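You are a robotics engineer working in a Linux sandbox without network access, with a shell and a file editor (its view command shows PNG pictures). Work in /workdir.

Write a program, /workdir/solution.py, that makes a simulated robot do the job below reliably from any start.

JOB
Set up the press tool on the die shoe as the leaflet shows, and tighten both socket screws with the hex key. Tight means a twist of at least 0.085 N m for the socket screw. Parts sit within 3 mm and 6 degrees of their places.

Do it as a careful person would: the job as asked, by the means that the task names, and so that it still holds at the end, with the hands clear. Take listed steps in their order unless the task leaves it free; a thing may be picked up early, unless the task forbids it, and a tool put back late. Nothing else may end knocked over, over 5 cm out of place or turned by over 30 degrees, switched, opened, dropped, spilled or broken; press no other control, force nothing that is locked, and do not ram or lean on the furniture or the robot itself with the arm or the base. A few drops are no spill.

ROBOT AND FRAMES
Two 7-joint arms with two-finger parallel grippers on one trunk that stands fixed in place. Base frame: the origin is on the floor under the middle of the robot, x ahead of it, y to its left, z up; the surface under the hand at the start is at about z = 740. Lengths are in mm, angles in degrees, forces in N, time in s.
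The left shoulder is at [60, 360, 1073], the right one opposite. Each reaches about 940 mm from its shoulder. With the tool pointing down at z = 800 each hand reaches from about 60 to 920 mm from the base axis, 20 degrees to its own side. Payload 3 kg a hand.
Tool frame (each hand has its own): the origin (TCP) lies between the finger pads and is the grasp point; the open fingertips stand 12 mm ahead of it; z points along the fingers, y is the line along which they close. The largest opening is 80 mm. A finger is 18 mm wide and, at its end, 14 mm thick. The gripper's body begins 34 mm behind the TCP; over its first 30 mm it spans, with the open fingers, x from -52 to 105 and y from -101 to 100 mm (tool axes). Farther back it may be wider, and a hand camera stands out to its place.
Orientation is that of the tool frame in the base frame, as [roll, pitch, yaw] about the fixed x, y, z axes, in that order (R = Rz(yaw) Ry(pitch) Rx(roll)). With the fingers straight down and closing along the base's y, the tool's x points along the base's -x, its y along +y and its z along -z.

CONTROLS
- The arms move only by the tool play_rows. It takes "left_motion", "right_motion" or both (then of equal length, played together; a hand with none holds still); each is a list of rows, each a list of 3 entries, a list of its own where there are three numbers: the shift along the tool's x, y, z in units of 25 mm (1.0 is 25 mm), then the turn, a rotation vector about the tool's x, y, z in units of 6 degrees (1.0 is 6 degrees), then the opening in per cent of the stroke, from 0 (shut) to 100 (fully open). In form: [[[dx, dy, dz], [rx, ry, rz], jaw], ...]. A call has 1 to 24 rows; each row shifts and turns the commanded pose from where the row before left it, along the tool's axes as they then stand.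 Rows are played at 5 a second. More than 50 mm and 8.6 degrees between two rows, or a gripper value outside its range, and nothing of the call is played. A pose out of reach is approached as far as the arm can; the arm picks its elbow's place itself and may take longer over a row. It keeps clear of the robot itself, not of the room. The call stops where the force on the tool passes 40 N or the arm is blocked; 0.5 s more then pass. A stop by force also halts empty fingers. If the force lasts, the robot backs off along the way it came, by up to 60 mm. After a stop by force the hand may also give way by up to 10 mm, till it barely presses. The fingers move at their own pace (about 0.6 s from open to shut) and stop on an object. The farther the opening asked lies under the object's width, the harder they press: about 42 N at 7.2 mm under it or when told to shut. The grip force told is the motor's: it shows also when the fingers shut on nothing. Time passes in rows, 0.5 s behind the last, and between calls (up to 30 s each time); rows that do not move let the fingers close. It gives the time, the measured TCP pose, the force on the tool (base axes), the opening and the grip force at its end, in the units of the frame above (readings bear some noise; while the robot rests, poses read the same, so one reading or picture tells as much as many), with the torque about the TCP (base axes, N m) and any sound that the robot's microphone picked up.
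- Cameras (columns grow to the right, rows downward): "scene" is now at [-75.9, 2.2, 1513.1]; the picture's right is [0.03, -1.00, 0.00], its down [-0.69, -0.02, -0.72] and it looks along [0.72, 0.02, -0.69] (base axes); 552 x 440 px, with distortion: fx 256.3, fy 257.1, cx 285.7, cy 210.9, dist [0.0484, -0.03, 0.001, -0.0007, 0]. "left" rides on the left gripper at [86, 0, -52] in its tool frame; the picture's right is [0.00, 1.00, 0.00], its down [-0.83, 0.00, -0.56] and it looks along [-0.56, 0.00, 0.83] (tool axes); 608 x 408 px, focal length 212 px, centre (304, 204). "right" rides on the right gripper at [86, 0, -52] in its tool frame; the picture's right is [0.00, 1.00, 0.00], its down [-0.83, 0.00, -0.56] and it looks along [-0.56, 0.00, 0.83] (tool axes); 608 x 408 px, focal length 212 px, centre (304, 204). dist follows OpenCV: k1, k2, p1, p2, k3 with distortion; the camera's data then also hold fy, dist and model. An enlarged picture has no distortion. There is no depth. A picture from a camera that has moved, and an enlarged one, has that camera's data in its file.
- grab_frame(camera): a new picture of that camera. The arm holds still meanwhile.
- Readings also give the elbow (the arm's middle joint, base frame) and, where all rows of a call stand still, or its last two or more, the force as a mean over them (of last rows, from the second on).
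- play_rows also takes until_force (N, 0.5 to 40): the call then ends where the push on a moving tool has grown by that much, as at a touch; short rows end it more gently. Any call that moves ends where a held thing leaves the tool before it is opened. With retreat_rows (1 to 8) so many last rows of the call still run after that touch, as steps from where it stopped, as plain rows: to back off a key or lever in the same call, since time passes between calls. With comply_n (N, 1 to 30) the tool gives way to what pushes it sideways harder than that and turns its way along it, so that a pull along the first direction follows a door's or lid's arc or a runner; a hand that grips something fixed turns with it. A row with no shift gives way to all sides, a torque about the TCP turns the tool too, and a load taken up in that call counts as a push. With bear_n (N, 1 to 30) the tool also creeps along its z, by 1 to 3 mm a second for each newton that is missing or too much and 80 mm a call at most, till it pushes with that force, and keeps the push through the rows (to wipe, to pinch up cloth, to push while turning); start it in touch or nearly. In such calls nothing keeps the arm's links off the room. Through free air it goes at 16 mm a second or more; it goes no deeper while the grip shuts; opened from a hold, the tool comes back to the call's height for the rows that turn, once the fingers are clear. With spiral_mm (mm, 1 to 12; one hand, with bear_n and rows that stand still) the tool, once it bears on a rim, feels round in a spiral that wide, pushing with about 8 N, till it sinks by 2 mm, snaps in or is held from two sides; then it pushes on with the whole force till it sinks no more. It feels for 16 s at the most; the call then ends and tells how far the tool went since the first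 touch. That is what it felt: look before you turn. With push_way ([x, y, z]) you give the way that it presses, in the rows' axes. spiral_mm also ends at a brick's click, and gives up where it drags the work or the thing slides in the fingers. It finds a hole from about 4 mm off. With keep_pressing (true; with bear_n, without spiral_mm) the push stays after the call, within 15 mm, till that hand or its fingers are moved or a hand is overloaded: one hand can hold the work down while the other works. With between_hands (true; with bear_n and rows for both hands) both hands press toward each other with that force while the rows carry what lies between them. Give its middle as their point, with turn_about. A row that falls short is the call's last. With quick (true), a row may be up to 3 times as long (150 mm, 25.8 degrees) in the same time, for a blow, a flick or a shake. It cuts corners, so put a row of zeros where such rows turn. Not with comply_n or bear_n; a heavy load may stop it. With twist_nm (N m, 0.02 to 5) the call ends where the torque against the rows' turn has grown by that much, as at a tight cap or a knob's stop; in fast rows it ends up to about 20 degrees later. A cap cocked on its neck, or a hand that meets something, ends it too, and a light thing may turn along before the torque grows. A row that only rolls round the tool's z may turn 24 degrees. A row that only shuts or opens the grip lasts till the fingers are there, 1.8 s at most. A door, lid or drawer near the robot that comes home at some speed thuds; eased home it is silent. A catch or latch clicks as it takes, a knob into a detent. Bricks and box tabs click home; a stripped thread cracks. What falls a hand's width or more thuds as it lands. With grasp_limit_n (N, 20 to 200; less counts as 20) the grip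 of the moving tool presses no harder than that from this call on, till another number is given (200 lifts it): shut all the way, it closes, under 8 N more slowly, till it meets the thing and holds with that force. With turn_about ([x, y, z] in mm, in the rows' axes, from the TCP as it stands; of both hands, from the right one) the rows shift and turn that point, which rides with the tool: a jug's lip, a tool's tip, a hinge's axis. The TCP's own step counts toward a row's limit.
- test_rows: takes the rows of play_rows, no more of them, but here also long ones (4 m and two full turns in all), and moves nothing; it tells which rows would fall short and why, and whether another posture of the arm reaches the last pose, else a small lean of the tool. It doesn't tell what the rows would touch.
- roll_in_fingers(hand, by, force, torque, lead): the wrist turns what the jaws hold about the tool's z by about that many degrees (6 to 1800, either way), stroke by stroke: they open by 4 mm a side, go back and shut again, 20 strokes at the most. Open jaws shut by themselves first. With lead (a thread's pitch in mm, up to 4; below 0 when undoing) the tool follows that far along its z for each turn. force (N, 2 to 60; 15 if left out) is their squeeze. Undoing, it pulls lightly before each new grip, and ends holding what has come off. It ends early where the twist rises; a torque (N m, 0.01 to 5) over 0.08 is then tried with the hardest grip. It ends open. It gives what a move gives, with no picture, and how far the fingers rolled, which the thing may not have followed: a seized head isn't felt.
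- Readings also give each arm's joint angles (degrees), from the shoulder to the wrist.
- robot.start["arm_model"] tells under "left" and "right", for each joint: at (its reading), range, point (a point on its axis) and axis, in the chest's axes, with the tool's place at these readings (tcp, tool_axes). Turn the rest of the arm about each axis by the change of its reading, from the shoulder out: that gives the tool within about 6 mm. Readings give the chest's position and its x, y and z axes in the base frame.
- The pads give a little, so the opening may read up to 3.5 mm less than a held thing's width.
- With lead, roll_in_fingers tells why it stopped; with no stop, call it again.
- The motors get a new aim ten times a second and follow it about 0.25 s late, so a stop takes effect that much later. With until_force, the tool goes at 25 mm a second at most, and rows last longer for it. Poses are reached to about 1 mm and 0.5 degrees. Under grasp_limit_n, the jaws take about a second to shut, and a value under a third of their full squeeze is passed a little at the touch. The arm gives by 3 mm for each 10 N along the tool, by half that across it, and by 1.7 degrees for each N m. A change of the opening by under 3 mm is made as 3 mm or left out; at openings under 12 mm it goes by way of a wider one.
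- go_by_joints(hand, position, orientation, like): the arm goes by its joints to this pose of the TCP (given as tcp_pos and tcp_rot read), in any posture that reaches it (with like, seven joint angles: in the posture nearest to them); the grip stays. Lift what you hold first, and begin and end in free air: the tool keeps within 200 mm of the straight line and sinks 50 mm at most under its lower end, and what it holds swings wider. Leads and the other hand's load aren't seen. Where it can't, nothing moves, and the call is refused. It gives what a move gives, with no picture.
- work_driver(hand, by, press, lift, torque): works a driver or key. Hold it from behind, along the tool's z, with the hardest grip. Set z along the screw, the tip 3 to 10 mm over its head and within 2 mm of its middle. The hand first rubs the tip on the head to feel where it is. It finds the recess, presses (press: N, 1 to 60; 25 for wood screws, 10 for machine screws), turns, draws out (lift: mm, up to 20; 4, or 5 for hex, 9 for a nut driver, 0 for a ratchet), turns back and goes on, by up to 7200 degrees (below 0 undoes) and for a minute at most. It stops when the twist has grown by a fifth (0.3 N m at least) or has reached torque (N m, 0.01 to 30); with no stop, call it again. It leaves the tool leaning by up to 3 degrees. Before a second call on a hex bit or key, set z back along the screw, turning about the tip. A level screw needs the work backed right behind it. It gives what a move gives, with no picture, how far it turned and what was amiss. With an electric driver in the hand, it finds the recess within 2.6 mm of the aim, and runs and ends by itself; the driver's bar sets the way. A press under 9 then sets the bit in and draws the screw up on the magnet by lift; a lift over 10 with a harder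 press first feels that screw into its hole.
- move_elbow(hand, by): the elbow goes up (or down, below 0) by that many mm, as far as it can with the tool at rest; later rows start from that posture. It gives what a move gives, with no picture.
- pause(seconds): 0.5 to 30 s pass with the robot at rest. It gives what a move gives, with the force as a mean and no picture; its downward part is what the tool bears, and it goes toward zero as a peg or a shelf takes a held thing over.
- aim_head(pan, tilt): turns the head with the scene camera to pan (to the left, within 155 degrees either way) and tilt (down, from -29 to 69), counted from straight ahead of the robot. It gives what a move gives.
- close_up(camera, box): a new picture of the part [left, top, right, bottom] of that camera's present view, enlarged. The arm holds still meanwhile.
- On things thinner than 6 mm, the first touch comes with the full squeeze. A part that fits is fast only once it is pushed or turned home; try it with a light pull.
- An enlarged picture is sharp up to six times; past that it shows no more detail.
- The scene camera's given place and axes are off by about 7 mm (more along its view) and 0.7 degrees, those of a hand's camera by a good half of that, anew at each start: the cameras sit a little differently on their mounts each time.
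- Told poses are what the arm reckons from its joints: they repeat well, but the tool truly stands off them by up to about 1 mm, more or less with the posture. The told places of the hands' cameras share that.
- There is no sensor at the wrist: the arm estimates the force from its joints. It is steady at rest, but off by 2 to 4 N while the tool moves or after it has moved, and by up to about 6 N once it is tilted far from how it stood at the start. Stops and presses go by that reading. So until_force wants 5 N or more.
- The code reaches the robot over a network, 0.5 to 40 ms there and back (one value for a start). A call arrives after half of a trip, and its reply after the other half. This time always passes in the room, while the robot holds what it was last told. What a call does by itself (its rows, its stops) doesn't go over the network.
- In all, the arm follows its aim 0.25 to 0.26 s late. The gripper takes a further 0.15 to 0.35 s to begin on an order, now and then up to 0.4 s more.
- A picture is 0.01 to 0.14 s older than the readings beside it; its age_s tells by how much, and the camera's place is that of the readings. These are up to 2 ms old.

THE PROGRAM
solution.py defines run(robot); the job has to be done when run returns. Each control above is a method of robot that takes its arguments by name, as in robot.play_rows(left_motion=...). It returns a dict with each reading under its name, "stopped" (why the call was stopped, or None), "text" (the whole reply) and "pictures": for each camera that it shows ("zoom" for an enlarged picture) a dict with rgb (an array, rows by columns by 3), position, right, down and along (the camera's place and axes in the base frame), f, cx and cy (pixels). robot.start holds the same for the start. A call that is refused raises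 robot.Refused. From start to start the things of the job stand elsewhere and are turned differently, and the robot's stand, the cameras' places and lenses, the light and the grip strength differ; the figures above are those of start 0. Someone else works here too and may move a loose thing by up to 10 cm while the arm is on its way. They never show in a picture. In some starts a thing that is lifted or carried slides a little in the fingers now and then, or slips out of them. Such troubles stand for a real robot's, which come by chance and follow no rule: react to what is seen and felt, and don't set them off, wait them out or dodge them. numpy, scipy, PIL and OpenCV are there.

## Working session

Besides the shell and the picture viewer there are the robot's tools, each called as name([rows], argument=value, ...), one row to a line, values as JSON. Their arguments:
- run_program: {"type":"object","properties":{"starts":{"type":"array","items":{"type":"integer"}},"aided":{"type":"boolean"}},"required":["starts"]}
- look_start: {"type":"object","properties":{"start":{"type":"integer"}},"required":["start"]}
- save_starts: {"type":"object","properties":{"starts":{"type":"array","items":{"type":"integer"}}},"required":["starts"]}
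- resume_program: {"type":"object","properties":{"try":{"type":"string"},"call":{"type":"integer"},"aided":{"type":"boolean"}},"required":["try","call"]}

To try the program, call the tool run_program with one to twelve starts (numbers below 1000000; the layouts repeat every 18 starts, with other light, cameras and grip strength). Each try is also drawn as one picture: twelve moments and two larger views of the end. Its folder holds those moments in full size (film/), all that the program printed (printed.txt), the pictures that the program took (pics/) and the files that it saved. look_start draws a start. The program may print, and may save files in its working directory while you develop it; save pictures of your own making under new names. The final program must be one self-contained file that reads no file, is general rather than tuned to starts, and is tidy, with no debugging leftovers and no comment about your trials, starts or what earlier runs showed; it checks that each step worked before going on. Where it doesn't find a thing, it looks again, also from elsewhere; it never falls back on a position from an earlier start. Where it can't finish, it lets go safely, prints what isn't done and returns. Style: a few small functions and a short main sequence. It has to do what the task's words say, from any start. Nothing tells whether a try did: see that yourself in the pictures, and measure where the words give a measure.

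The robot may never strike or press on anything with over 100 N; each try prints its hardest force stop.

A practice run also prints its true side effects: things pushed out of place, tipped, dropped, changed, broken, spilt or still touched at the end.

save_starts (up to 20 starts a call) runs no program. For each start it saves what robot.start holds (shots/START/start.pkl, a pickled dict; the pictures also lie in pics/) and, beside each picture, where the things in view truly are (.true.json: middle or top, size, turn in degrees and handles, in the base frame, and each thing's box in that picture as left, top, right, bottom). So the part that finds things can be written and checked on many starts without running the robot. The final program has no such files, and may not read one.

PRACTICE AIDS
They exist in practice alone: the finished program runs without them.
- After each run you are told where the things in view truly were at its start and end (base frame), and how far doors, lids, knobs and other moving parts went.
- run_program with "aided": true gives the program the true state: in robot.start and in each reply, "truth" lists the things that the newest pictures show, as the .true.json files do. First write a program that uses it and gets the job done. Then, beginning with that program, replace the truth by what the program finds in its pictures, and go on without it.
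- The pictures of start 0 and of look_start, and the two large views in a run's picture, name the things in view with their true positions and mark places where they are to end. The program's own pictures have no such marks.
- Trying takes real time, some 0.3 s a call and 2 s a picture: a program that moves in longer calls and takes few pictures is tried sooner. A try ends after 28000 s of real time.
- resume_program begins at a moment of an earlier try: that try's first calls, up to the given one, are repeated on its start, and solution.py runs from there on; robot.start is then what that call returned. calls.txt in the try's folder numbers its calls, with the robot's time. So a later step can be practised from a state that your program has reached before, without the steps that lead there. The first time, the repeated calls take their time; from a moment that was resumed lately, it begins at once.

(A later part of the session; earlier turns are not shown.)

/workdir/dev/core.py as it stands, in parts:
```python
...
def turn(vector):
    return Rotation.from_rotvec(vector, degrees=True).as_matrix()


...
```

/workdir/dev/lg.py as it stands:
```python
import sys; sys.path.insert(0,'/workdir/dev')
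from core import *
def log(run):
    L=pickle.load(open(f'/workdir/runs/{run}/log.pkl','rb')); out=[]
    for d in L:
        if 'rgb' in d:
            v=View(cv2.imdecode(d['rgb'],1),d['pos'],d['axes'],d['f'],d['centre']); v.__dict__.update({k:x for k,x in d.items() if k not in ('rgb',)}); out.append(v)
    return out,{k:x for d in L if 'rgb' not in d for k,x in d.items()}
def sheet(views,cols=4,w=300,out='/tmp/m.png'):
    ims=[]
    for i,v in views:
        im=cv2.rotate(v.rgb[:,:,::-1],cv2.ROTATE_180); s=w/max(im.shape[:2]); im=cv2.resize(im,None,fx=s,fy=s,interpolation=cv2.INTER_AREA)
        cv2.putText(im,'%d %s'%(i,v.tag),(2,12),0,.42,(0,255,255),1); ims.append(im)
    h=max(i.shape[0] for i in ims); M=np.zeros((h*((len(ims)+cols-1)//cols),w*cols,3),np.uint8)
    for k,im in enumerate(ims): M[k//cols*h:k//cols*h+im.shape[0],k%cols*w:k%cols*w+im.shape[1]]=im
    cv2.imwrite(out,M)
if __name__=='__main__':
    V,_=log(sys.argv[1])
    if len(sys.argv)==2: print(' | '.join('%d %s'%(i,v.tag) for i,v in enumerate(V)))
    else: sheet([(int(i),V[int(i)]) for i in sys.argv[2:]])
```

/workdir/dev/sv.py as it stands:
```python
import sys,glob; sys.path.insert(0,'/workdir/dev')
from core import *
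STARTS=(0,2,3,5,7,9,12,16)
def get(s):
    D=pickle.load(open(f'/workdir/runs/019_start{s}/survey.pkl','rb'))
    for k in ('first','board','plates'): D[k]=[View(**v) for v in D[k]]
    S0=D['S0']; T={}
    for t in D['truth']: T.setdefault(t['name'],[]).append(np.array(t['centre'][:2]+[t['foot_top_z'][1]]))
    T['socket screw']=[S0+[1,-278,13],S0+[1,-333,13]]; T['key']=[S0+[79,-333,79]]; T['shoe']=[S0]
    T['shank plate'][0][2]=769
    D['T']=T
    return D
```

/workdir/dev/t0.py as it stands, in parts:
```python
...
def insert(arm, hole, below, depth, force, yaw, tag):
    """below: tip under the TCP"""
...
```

resume_program(try="020_start3", call=50, aided=true)

```text
start 3: the program ran to its end; ended at 93 s after 8 calls; force stops 0; side effects: none; picture: runs/022_start3/film.png
truly, at the start (base frame, mm): large die button middle [622.0, -315.0, 778.0], turned -25.0 degrees; large punch middle [661.0, -308.0, 771.0], turned -90.0 degrees; small die button middle [728.0, -195.0, 778.0], turned -3.0 degrees; small punch middle [661.0, -198.0, 771.0], turned -90.0 degrees; small die button middle [767.0, -230.0, 778.0], turned -115.0 degrees; small punch middle [661.0, -253.0, 771.0], turned -90.0 degrees; guide pillar middle [817.0, -253.0, 800.0], turned -90.0 degrees; gauge pin middle [583.0, -363.0, 764.0], turned -90.0 degrees; die spring middle [706.0, -268.0, 781.0], turned 18.0 degrees; guide pillar middle [817.0, -308.0, 800.0], turned -90.0 degrees; gauge pin middle [661.0, -363.0, 764.0], turned -90.0 degrees; die spring middle [778.0, -290.0, 781.0], turned -177.0 degrees; stripper plate middle [703.0, 210.0, 764.0], turned -90.0 degrees; punch plate middle [618.0, 210.0, 767.0], turned -90.0 degrees; shank plate middle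 [788.0, 210.0, 778.0], turned -90.0 degrees; socket screw middle [739.0, -308.0, 766.0], turned -90.0 degrees
truly, at the end (base frame, mm): large die button middle [622.0, -315.0, 778.0], turned -25.0 degrees; large punch middle [661.0, -308.0, 771.0], turned -90.0 degrees; small die button middle [738.0, -4.0, 766.0], turned -3.0 degrees; small punch middle [661.0, -198.0, 771.0], turned -90.0 degrees; small die button middle [767.0, -230.0, 778.0], turned -115.0 degrees; small punch middle [661.0, -253.0, 771.0], turned -90.0 degrees; guide pillar middle [817.0, -253.0, 800.0], turned -90.0 degrees; gauge pin middle [583.0, -363.0, 764.0], turned -90.0 degrees; die spring middle [706.0, -268.0, 781.0], turned 18.0 degrees; guide pillar middle [817.0, -308.0, 800.0], turned -90.0 degrees; gauge pin middle [661.0, -363.0, 764.0], turned -90.0 degrees; die spring middle [778.0, -290.0, 781.0], turned -177.0 degrees; stripper plate middle [703.0, 210.0, 764.0], turned -90.0 degrees; punch plate middle [618.0, 210.0, 767.0], turned -90.0 degrees; shank plate middle [788.0, 210.0, 778.0], turned -90.0 degrees; socket screw middle [739.0, -308.0, 766.0], turned -90.0 degrees
above p -1.9 -1.0 12.9 ang [89.9 -0.1] F 0.7 0.1 -1.8 w 0.0 
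touch p -0.9 -0.3 7.4 ang [89.9 -0.1] F -0.5 0.6 2.5 w 0.0 STOP
bear p -0.6 -0.1 -0.5 ang [89.9  0. ] F -9.2 -4.6 22.4 w 0.0 
bear p -0.6 -0.1 -0.5 ang [89.9 -0.1] F -13.4 -8.1 30.6 w 0.0 
bear p -0.8 -0.1 -0.6 ang [89.9 -0.1] F -13.5 -8.4 30.6 w 0.0 
up p -1.0 -0.2 7.0 ang [89.9 -0.1] F -1.8 -0.6 -1.3 w 0.0 
[([622.0, -315.0, 778.0], 0), ([738.0, -4.0, 766.0], 1), ([767.0, -230.0, 778.0], 0)]
```

```bash
cd /workdir
python3 dev/lg.py 020_start2 | tr '|' '\n' | grep -v "survey\|done\|hover" | tr '\n' '|'
```

```text
 5 lift small die button | 6 over small die button | 9 lift small die button | 10 over small die button | 11 dropped | 17 lift large die button | 18 over large die button | 21 lift gauge pin | 22 over gauge pin | 25 lift gauge pin | 26 over gauge pin | 27 dropped | 33 lift guide pillar | 34 over guide pillar | 37 lift guide pillar | 38 over guide pillar | 41 lift stripper plate | 42 over stripper plate | 43 over full stripper plate | 46 lift die spring | 47 over die spring | 50 lift die spring | 51 over die spring | 54 lift punch plate | 55 over punch plate | 56 over full punch plate | 59 lift small punch | 60 over small punch | 63 lift small punch | 64 over small punch | 67 lift large punch | 68 over large punch | 71 lift shank plate | 72 over shank plate | 73 over full shank plate | 76 lift socket screw | 77 over socket screw | 80 lift t-handle hex key | 81 over t-handle hex key | 82 over t-handle hex key | 83 over t-handle hex key | 84 over t-handle hex key | 86 back t-handle hex key|
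```

```bash
cd /workdir; python3 - <<'EOF'
import sys; sys.path.insert(0,'dev')
from lg import *
V,_=log('020_start2')
sheet([(i,V[i]) for i in (13,30,37,46,59,67,76,80,43)],cols=3,w=400)
EOF
```

```text
(no output)
```

View /tmp/m.png

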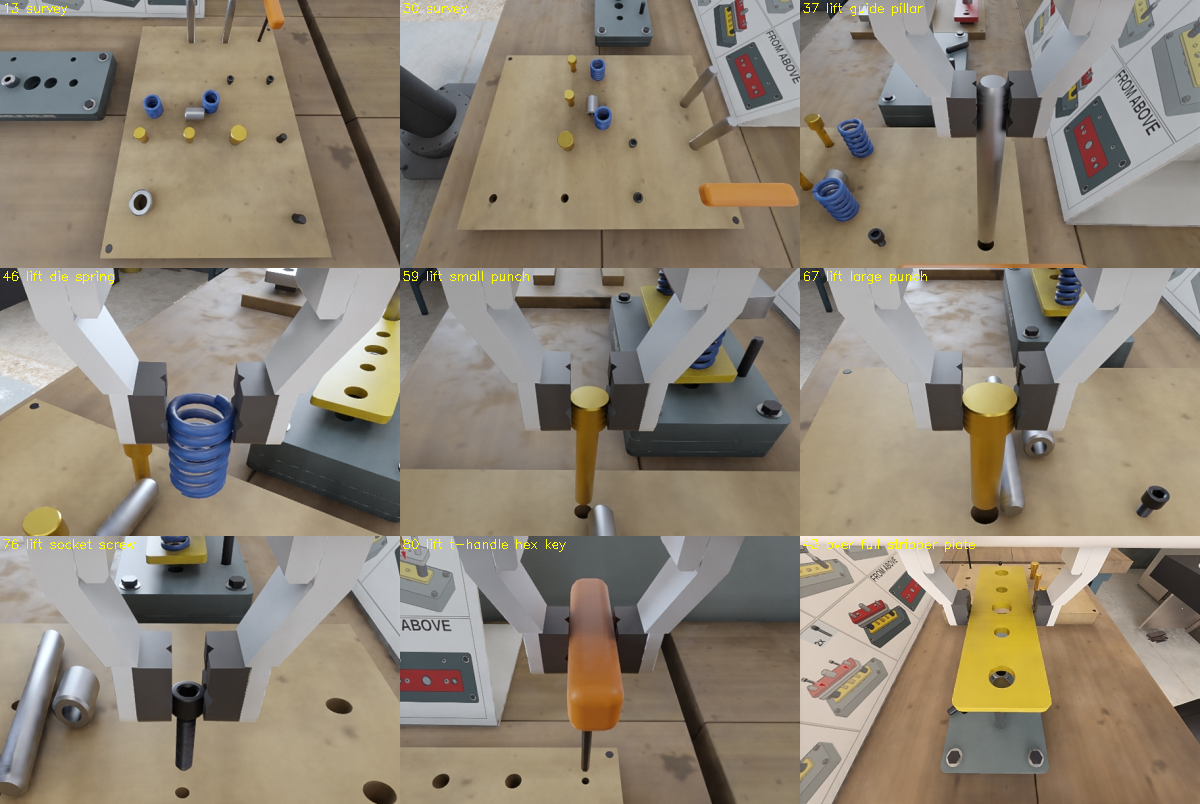

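```bash
cd /workdir
cat > dev/eye.py <<'EOF'
import cv2
import numpy as np
from scipy import ndimage
from scipy.optimize import least_squares
from scipy.spatial.transform import Rotation

UP = np.array([0., 0., 1.])
TINTS = {'wood': (0, 0, 0), 'shade': (0, 0, -.5), 'steel': (-.13, .23, .1), 'black': (-.1, .2, -1.1), 'blue': (-.41, .58, -.2),
         'gold': (0, -.55, .25), 'orange': (.25, -.32, 0), 'red': (.69, .15, -.55)}


def unit(v):
    return v / np.maximum(np.linalg.norm(v, axis=-1, keepdims=True), 1e-9)


def axis_of(pose):
    yaw, pitch = np.radians(pose[..., 3]), np.radians(pose[..., 4])
    return np.stack([np.cos(pitch) * np.cos(yaw), np.cos(pitch) * np.sin(yaw), np.sin(pitch)], -1)


def circle(radius, count):
    a = (np.arange(count) + .5) * 2 * np.pi / count
    return radius * np.cos(a), radius * np.sin(a), -np.sin(a), np.cos(a)


class Shape:
    """Edge points (along, across, facing), their tangents, and the end (+1, -1, 0 for any) from which each is seen."""

    def __init__(self, length, round):
        self.length, self.round, self.edges = length, round, np.zeros((0, 7), np.float32)

    def add(self, *columns):
        self.edges = np.vstack([self.edges, np.stack(np.broadcast_arrays(*columns), 1)]).astype(np.float32)


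def turned(profile, bore=0, shown=np.inf):
    """profile: (depth under the top, radius)."""
    length = profile[-1][0]
    shape = Shape(length, True)
    for (d0, r0), (d1, r1) in zip(profile, profile[1:]):
        d = np.arange(d0 + .75, min(d1, shown), max(1.5, length / 30))
        for side in (-1, 1) if d1 - d0 > 2 else ():
            shape.add(length / 2 - d, side * np.interp(d, [d0, d1], [r0, r1]), 0, 1, side * (r0 - r1) / (d1 - d0), 0, 0)
    rims = [(d, r, 1 if d < 2 else -1, True) for d, r in profile] + [(0, bore, 1, False), (length, bore, -1, False)]
    for d, r, end, outer in rims:
        if r and d <= shown and r >= max([q for e, q in profile if e == d]) * outer:
            y, z, ty, tz = circle(r, int(4 * r) // 2 * 2 + 4)
            keep = (z > 0) | (d < 2) | (d > length - 2)
            shape.add(length / 2 - d, y[keep], z[keep], 0, ty[keep], tz[keep], np.where((z[keep] > 0) & outer, 0, end))
    return shape


def flat(length, width, holes, rim=True):
    shape = Shape(length, False)
    for x, y, r in holes:
        cx, cy, tx, ty = circle(r, int(3 * r))
        shape.add(x + cx, y + cy, 0, tx, ty, 0, 0)
    for side in (-1, 1) if rim else ():
        shape.add(np.arange(5 - length / 2, length / 2 - 4, 6), side * width / 2, 0, 1, 0, 0, 0)
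        shape.add(side * length / 2, np.arange(5 - width / 2, width / 2 - 4, 2), 0, 0, 1, 0, 0)
    return shape


class View:
    def __init__(self, rgb, pos, axes, f, centre):
        self.rgb, self.pos, self.axes, self.f, self.centre, self.cache = rgb, pos, axes, f, np.array(centre), {}

    def project(self, points):
        q = (np.asarray(points) - self.pos) @ self.axes
        return self.centre + self.f * q[..., :2] / np.maximum(q[..., 2:], 1.)

    def edges(self, shrink):
        if shrink not in self.cache:
            image = cv2.resize(np.log(self.rgb + 20., dtype=np.float32), None, fx=1 / shrink, fy=1 / shrink, interpolation=cv2.INTER_AREA)
            image = cv2.GaussianBlur(image, (0, 0), SIG)
            g = cv2.Sobel(image, -1, 1, 0, scale=1 / 8) + 1j * cv2.Sobel(image, -1, 0, 1, scale=1 / 8)
            field = (g * g).sum(2) / (ndimage.maximum_filter((abs(g) ** 2).sum(2), MAXF) + FLOOR ** 2)
            self.cache[shrink] = np.dstack([field.real, field.imag, np.ones(field.shape)]).astype(np.float32)
        return self.cache[shrink]

    def colour(self, name):
        if 'labels' not in self.cache:
            l = np.log(cv2.GaussianBlur(self.rgb, (0, 0), .8) + 8., dtype=np.float32) - np.log(np.median(self.rgb, (0, 1)) + 8.)
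            tint = np.dstack([l[..., 0] - l[..., 1], l[..., 2] - l[..., 1], l[..., 1]])
            self.cache['labels'] = np.argmin([np.linalg.norm((tint - t) * [1, 1, .3], axis=2) for t in TINTS.values()], 0)
        mask = self.cache['labels'] == list(TINTS).index(name)
        return np.dstack([mask, np.ones(mask.shape)]).astype(np.float32)

SIG, MAXF, FLOOR = .8, 3, .04

def lookup(image, uv):
    return cv2.remap(image, (uv - .5).astype(np.float32), None, cv2.INTER_LINEAR)


def score(views, shape, poses, grain):
    """How well the outline at each pose lies on the pictures' edges, from 0 to 1."""
    total = seen = wanted = 0
    along = axis_of(poses)
    for view in views:
        eye = view.pos - poses[:, :3]
        across = unit(np.cross(eye if shape.round else UP, along))
        frame = (np.stack([along, across, np.cross(along, across)], 1) @ view.axes).astype(np.float32)
        p = shape.edges[:, :3] @ frame - (eye @ view.axes).astype(np.float32)[:, None]
        t = shape.edges[:, 3:6] @ frame
        uv = p[..., :2] / np.maximum(p[..., 2:], 1)
        tx, ty = t[..., 0] - uv[..., 0] * t[..., 2], t[..., 1] - uv[..., 1] * t[..., 2]
        shrink = 2 ** max(0, round(2 * np.log2(grain * view.f / np.linalg.norm(eye[0]))) / 2)
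        field = lookup(view.edges(shrink), (uv * view.f + view.centre) / shrink)
        match = (field[..., 0] * (ty * ty - tx * tx) - field[..., 1] * 2 * tx * ty) / (tx * tx + ty * ty + 1e-9)
        visible = shape.edges[:, 6] * (eye * along).sum(1, keepdims=True) >= 0
        total, seen, wanted = total + (match * visible).sum(1), seen + (field[..., 2] * visible).sum(1), wanted + visible.sum(1)
    return total / np.maximum(seen, .6 * wanted)


def fit(views, shape, pose, spans, fine=.3):
    """The best pose within the spans (mm and degrees) round a guess, and its score."""
    rng = np.random.default_rng(0)
    spans = np.array(spans, float)
    per_mm = np.r_[1, 1, 1, [115 / shape.length] * 2] * (spans > 0)
    grain = np.clip(shape.length / 30, 1.2, 3)
    count = int(np.clip(np.prod(2 * spans[spans > 0] / per_mm[spans > 0] / grain + 1), 150, 6000))
    poses = pose + rng.uniform(-1, 1, (count, 5)) * spans
    for step in np.geomspace(grain, fine / 4, 9):
        scores = score(views, shape, poses, max(step, fine))
        best = poses[np.argsort(-scores)[:12]]
        poses = np.vstack([best, np.repeat(best, 4 * np.count_nonzero(spans), 0)])
        poses[12:] += rng.normal(0, .7 * step, poses[12:].shape) * per_mm
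    return best[0], scores.max()


def blobs(views, colour, centre, half, heights, size, count):
    """Places that show the colour, and their surroundings less so, in all views."""
    x, y, z = np.meshgrid(*(np.arange(c - h, c + h, 1.5) for c, h in zip(centre, half)), heights, indexing='ij')
    points = np.stack([x, y, z], -1)
    hits = sum(lookup(v.colour(colour), v.project(points.reshape(len(x), -1, 3))) for v in views)
    share = (hits[..., 0] / np.maximum(hits[..., 1], min(2, len(views)))).reshape(x.shape) ** 2
    blur = lambda s: ndimage.gaussian_filter(share, (s / 1.5, s / 1.5, 0))
    blob = blur(size / 4) - blur(size)
    peaks = np.argwhere((blob == ndimage.maximum_filter(blob, (int(size), int(size), 9))) & (blob > .05))
    peaks = sorted(map(tuple, peaks), key=lambda p: -blob[p])[:count]
    return [(points[p], blob[p]) for p in peaks]
EOF
cat > dev/ev1.py <<'EOF'
import sys,time; sys.path.insert(0,'/workdir/dev')
import sv, eye
from eye import *
if len(sys.argv)>1: eye.SIG,eye.MAXF,eye.FLOOR=float(sys.argv[1]),int(sys.argv[2]),float(sys.argv[3])
K={'small die button':('SB','steel',[(0,7.3),(1.2,8.5),(24,8.5)],4,24,790),'large die button':('LB','steel',[(0,9.8),(1.2,11),(24,11)],6,24,790),
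'gauge pin':('pin','black',[(0,3.3),(.7,4),(37.3,4),(38,3.3)],0,17,783),'guide pillar':('pil','steel',[(0,4),(5,6),(110,6)],0,89,855),
'die spring':('spr','blue',[(0,11),(30,11)],7,30,796),'small punch':('SP','gold',[(0,6.5),(9,6.5),(9,4),(52,4)],0,31,797),'large punch':('LP','gold',[(0,9),(9,9),(9,6),(52,6)],0,31,797),
'socket screw':('scr','black',[(0,5),(6,5),(6,3),(30,3)],2.7,15,781)}
UPR={k:turned(v[2],v[3],v[4]) for k,v in K.items()}
def conv(v): return View(v.rgb,v.pos,v.axes,v.f,v.centre)
if __name__=='__main__':
  for s in (0,5,7,9,16):
    D=sv.get(s); V=[conv(v) for v in D['board']]; C=D['S']+[-38,-235,0]; t=time.time(); found=[]
    for k,(tag,col,prof,bore,shown,top) in K.items():
        for c,b in blobs(V,col,C[:2],[175,135],[top-3],2*max(r for d,r in prof),8):
            p,sc=fit(V,UPR[k],np.r_[c[:2],top-UPR[k].length/2,0,90],[4,4,0,0,0],.6); found.append((sc,k,p,b))
    found.sort(key=lambda f:-f[0]); keep=[]; o=''; nf=0
    for f in found:
        near=[q for q in keep if np.linalg.norm(q[2][:2]-f[2][:2])<14]; tag=K[f[1]][0]
        err=min(np.linalg.norm(p[:2]-f[2][:2]+(D['S']-D['S0'])[:2]) for p in D['T'][f[1]])
        if not near:
            keep.append(f)
            if err<3.5: o+=' %s %.2f(%.1f)'%(tag,f[0],err)
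            elif nf<2: o+=' FALSE:%s %.2f'%(tag,f[0]); nf+=1
        elif f[0]>near[0][0]-.12 and f[0]>.25: o+=' [%s %.2f<%s %.2f]'%(tag,f[0],K[near[0][1]][0],near[0][0])
    print(s,'%.1fs'%(time.time()-t),o)
EOF
python3 dev/ev1.py
```

```text
0 1.4s  spr 0.55(0.6) spr 0.52(0.4) pin 0.51(0.5) pin 0.50(0.7) FALSE:pin 0.49 pil 0.49(0.3) SB 0.48(0.5) SB 0.46(0.2) FALSE:pin 0.46 [scr 0.45<pin 0.49] pil 0.44(0.5) [scr 0.44<pin 0.46] LP 0.43(0.3) SP 0.43(0.2) SP 0.41(0.1)
5 1.3s  SB 0.55(0.3) spr 0.54(0.3) LB 0.53(0.6) pin 0.51(0.1) pin 0.49(0.2) spr 0.48(0.5) pil 0.47(0.1) scr 0.45(0.1) pil 0.44(0.2) FALSE:pin 0.44 [scr 0.43<pin 0.44] [pin 0.42<scr 0.45] LP 0.41(0.2) SP 0.39(0.2) SP 0.38(0.5) FALSE:LB 0.21
7 1.3s  SB 0.52(0.8) SB 0.50(0.7) spr 0.50(0.4) LB 0.50(1.0) pin 0.49(0.5) FALSE:pin 0.49 pil 0.49(0.8) pin 0.49(0.7) spr 0.48(0.8) FALSE:pin 0.47 [scr 0.47<pin 0.47] [scr 0.46<pin 0.49] pil 0.43(0.7) LP 0.42(0.4) SP 0.41(0.4) SP 0.40(0.6)
9 1.4s  spr 0.58(0.4) spr 0.52(0.5) SB 0.51(0.5) pil 0.50(0.4) pil 0.49(0.5) SB 0.48(0.7) FALSE:pin 0.47 FALSE:pin 0.45 [scr 0.45<pin 0.45] SP 0.43(0.3) LP 0.43(0.2) pin 0.43(0.1) pin 0.43(0.1) [scr 0.43<pin 0.47] SP 0.40(0.3)
16 1.4s  spr 0.55(0.3) spr 0.50(0.5) SB 0.50(0.7) LB 0.48(0.2) SB 0.48(0.6) FALSE:pin 0.47 pin 0.44(0.3) pil 0.44(0.6) FALSE:pin 0.43 pin 0.42(0.4) [scr 0.41<pin 0.43] pil 0.41(0.3) LP 0.40(0.3) [scr 0.39<pin 0.47] SP 0.37(0.2) SP 0.32(0.1)
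```

```bash
cd /workdir; ls; ls dev; wc dev/*.py
```

```text
dev
pics
runs
shots
solution.py
start0
a1.py
base.py
core.py
det.py
det2.py
ev1.py
eye.py
ld.py
lg.py
mont.py
obs.pkl
plot.py
sv.py
t0.py
t1.py
t2.py
t3.py
t4.py
t5.py
t6.py
t7.py
t8.py
t9.py
vis.py
  114   445  7595 dev/a1.py
   79   388  3693 dev/base.py
  184  1047  8592 dev/core.py
   41   196  2440 dev/det.py
   41   139  2201 dev/det2.py
   26   111  1800 dev/ev1.py
  141  1022  7138 dev/eye.py
   11    35   599 dev/ld.py
   20    90  1145 dev/lg.py
   13    63   717 dev/mont.py
   10    40   631 dev/plot.py
   12    36   535 dev/sv.py
   26    72   978 dev/t0.py
   49   163  2560 dev/t1.py
   32   123  2165 dev/t2.py
   33   125  2152 dev/t3.py
   33   125  2208 dev/t4.py
   27   101  1560 dev/t5.py
   25    83  1490 dev/t6.py
    9    34   520 dev/t7.py
   24    63  1081 dev/t8.py
    9    35   547 dev/t9.py
   26    88  1453 dev/vis.py
  985  4624 53800 total
```

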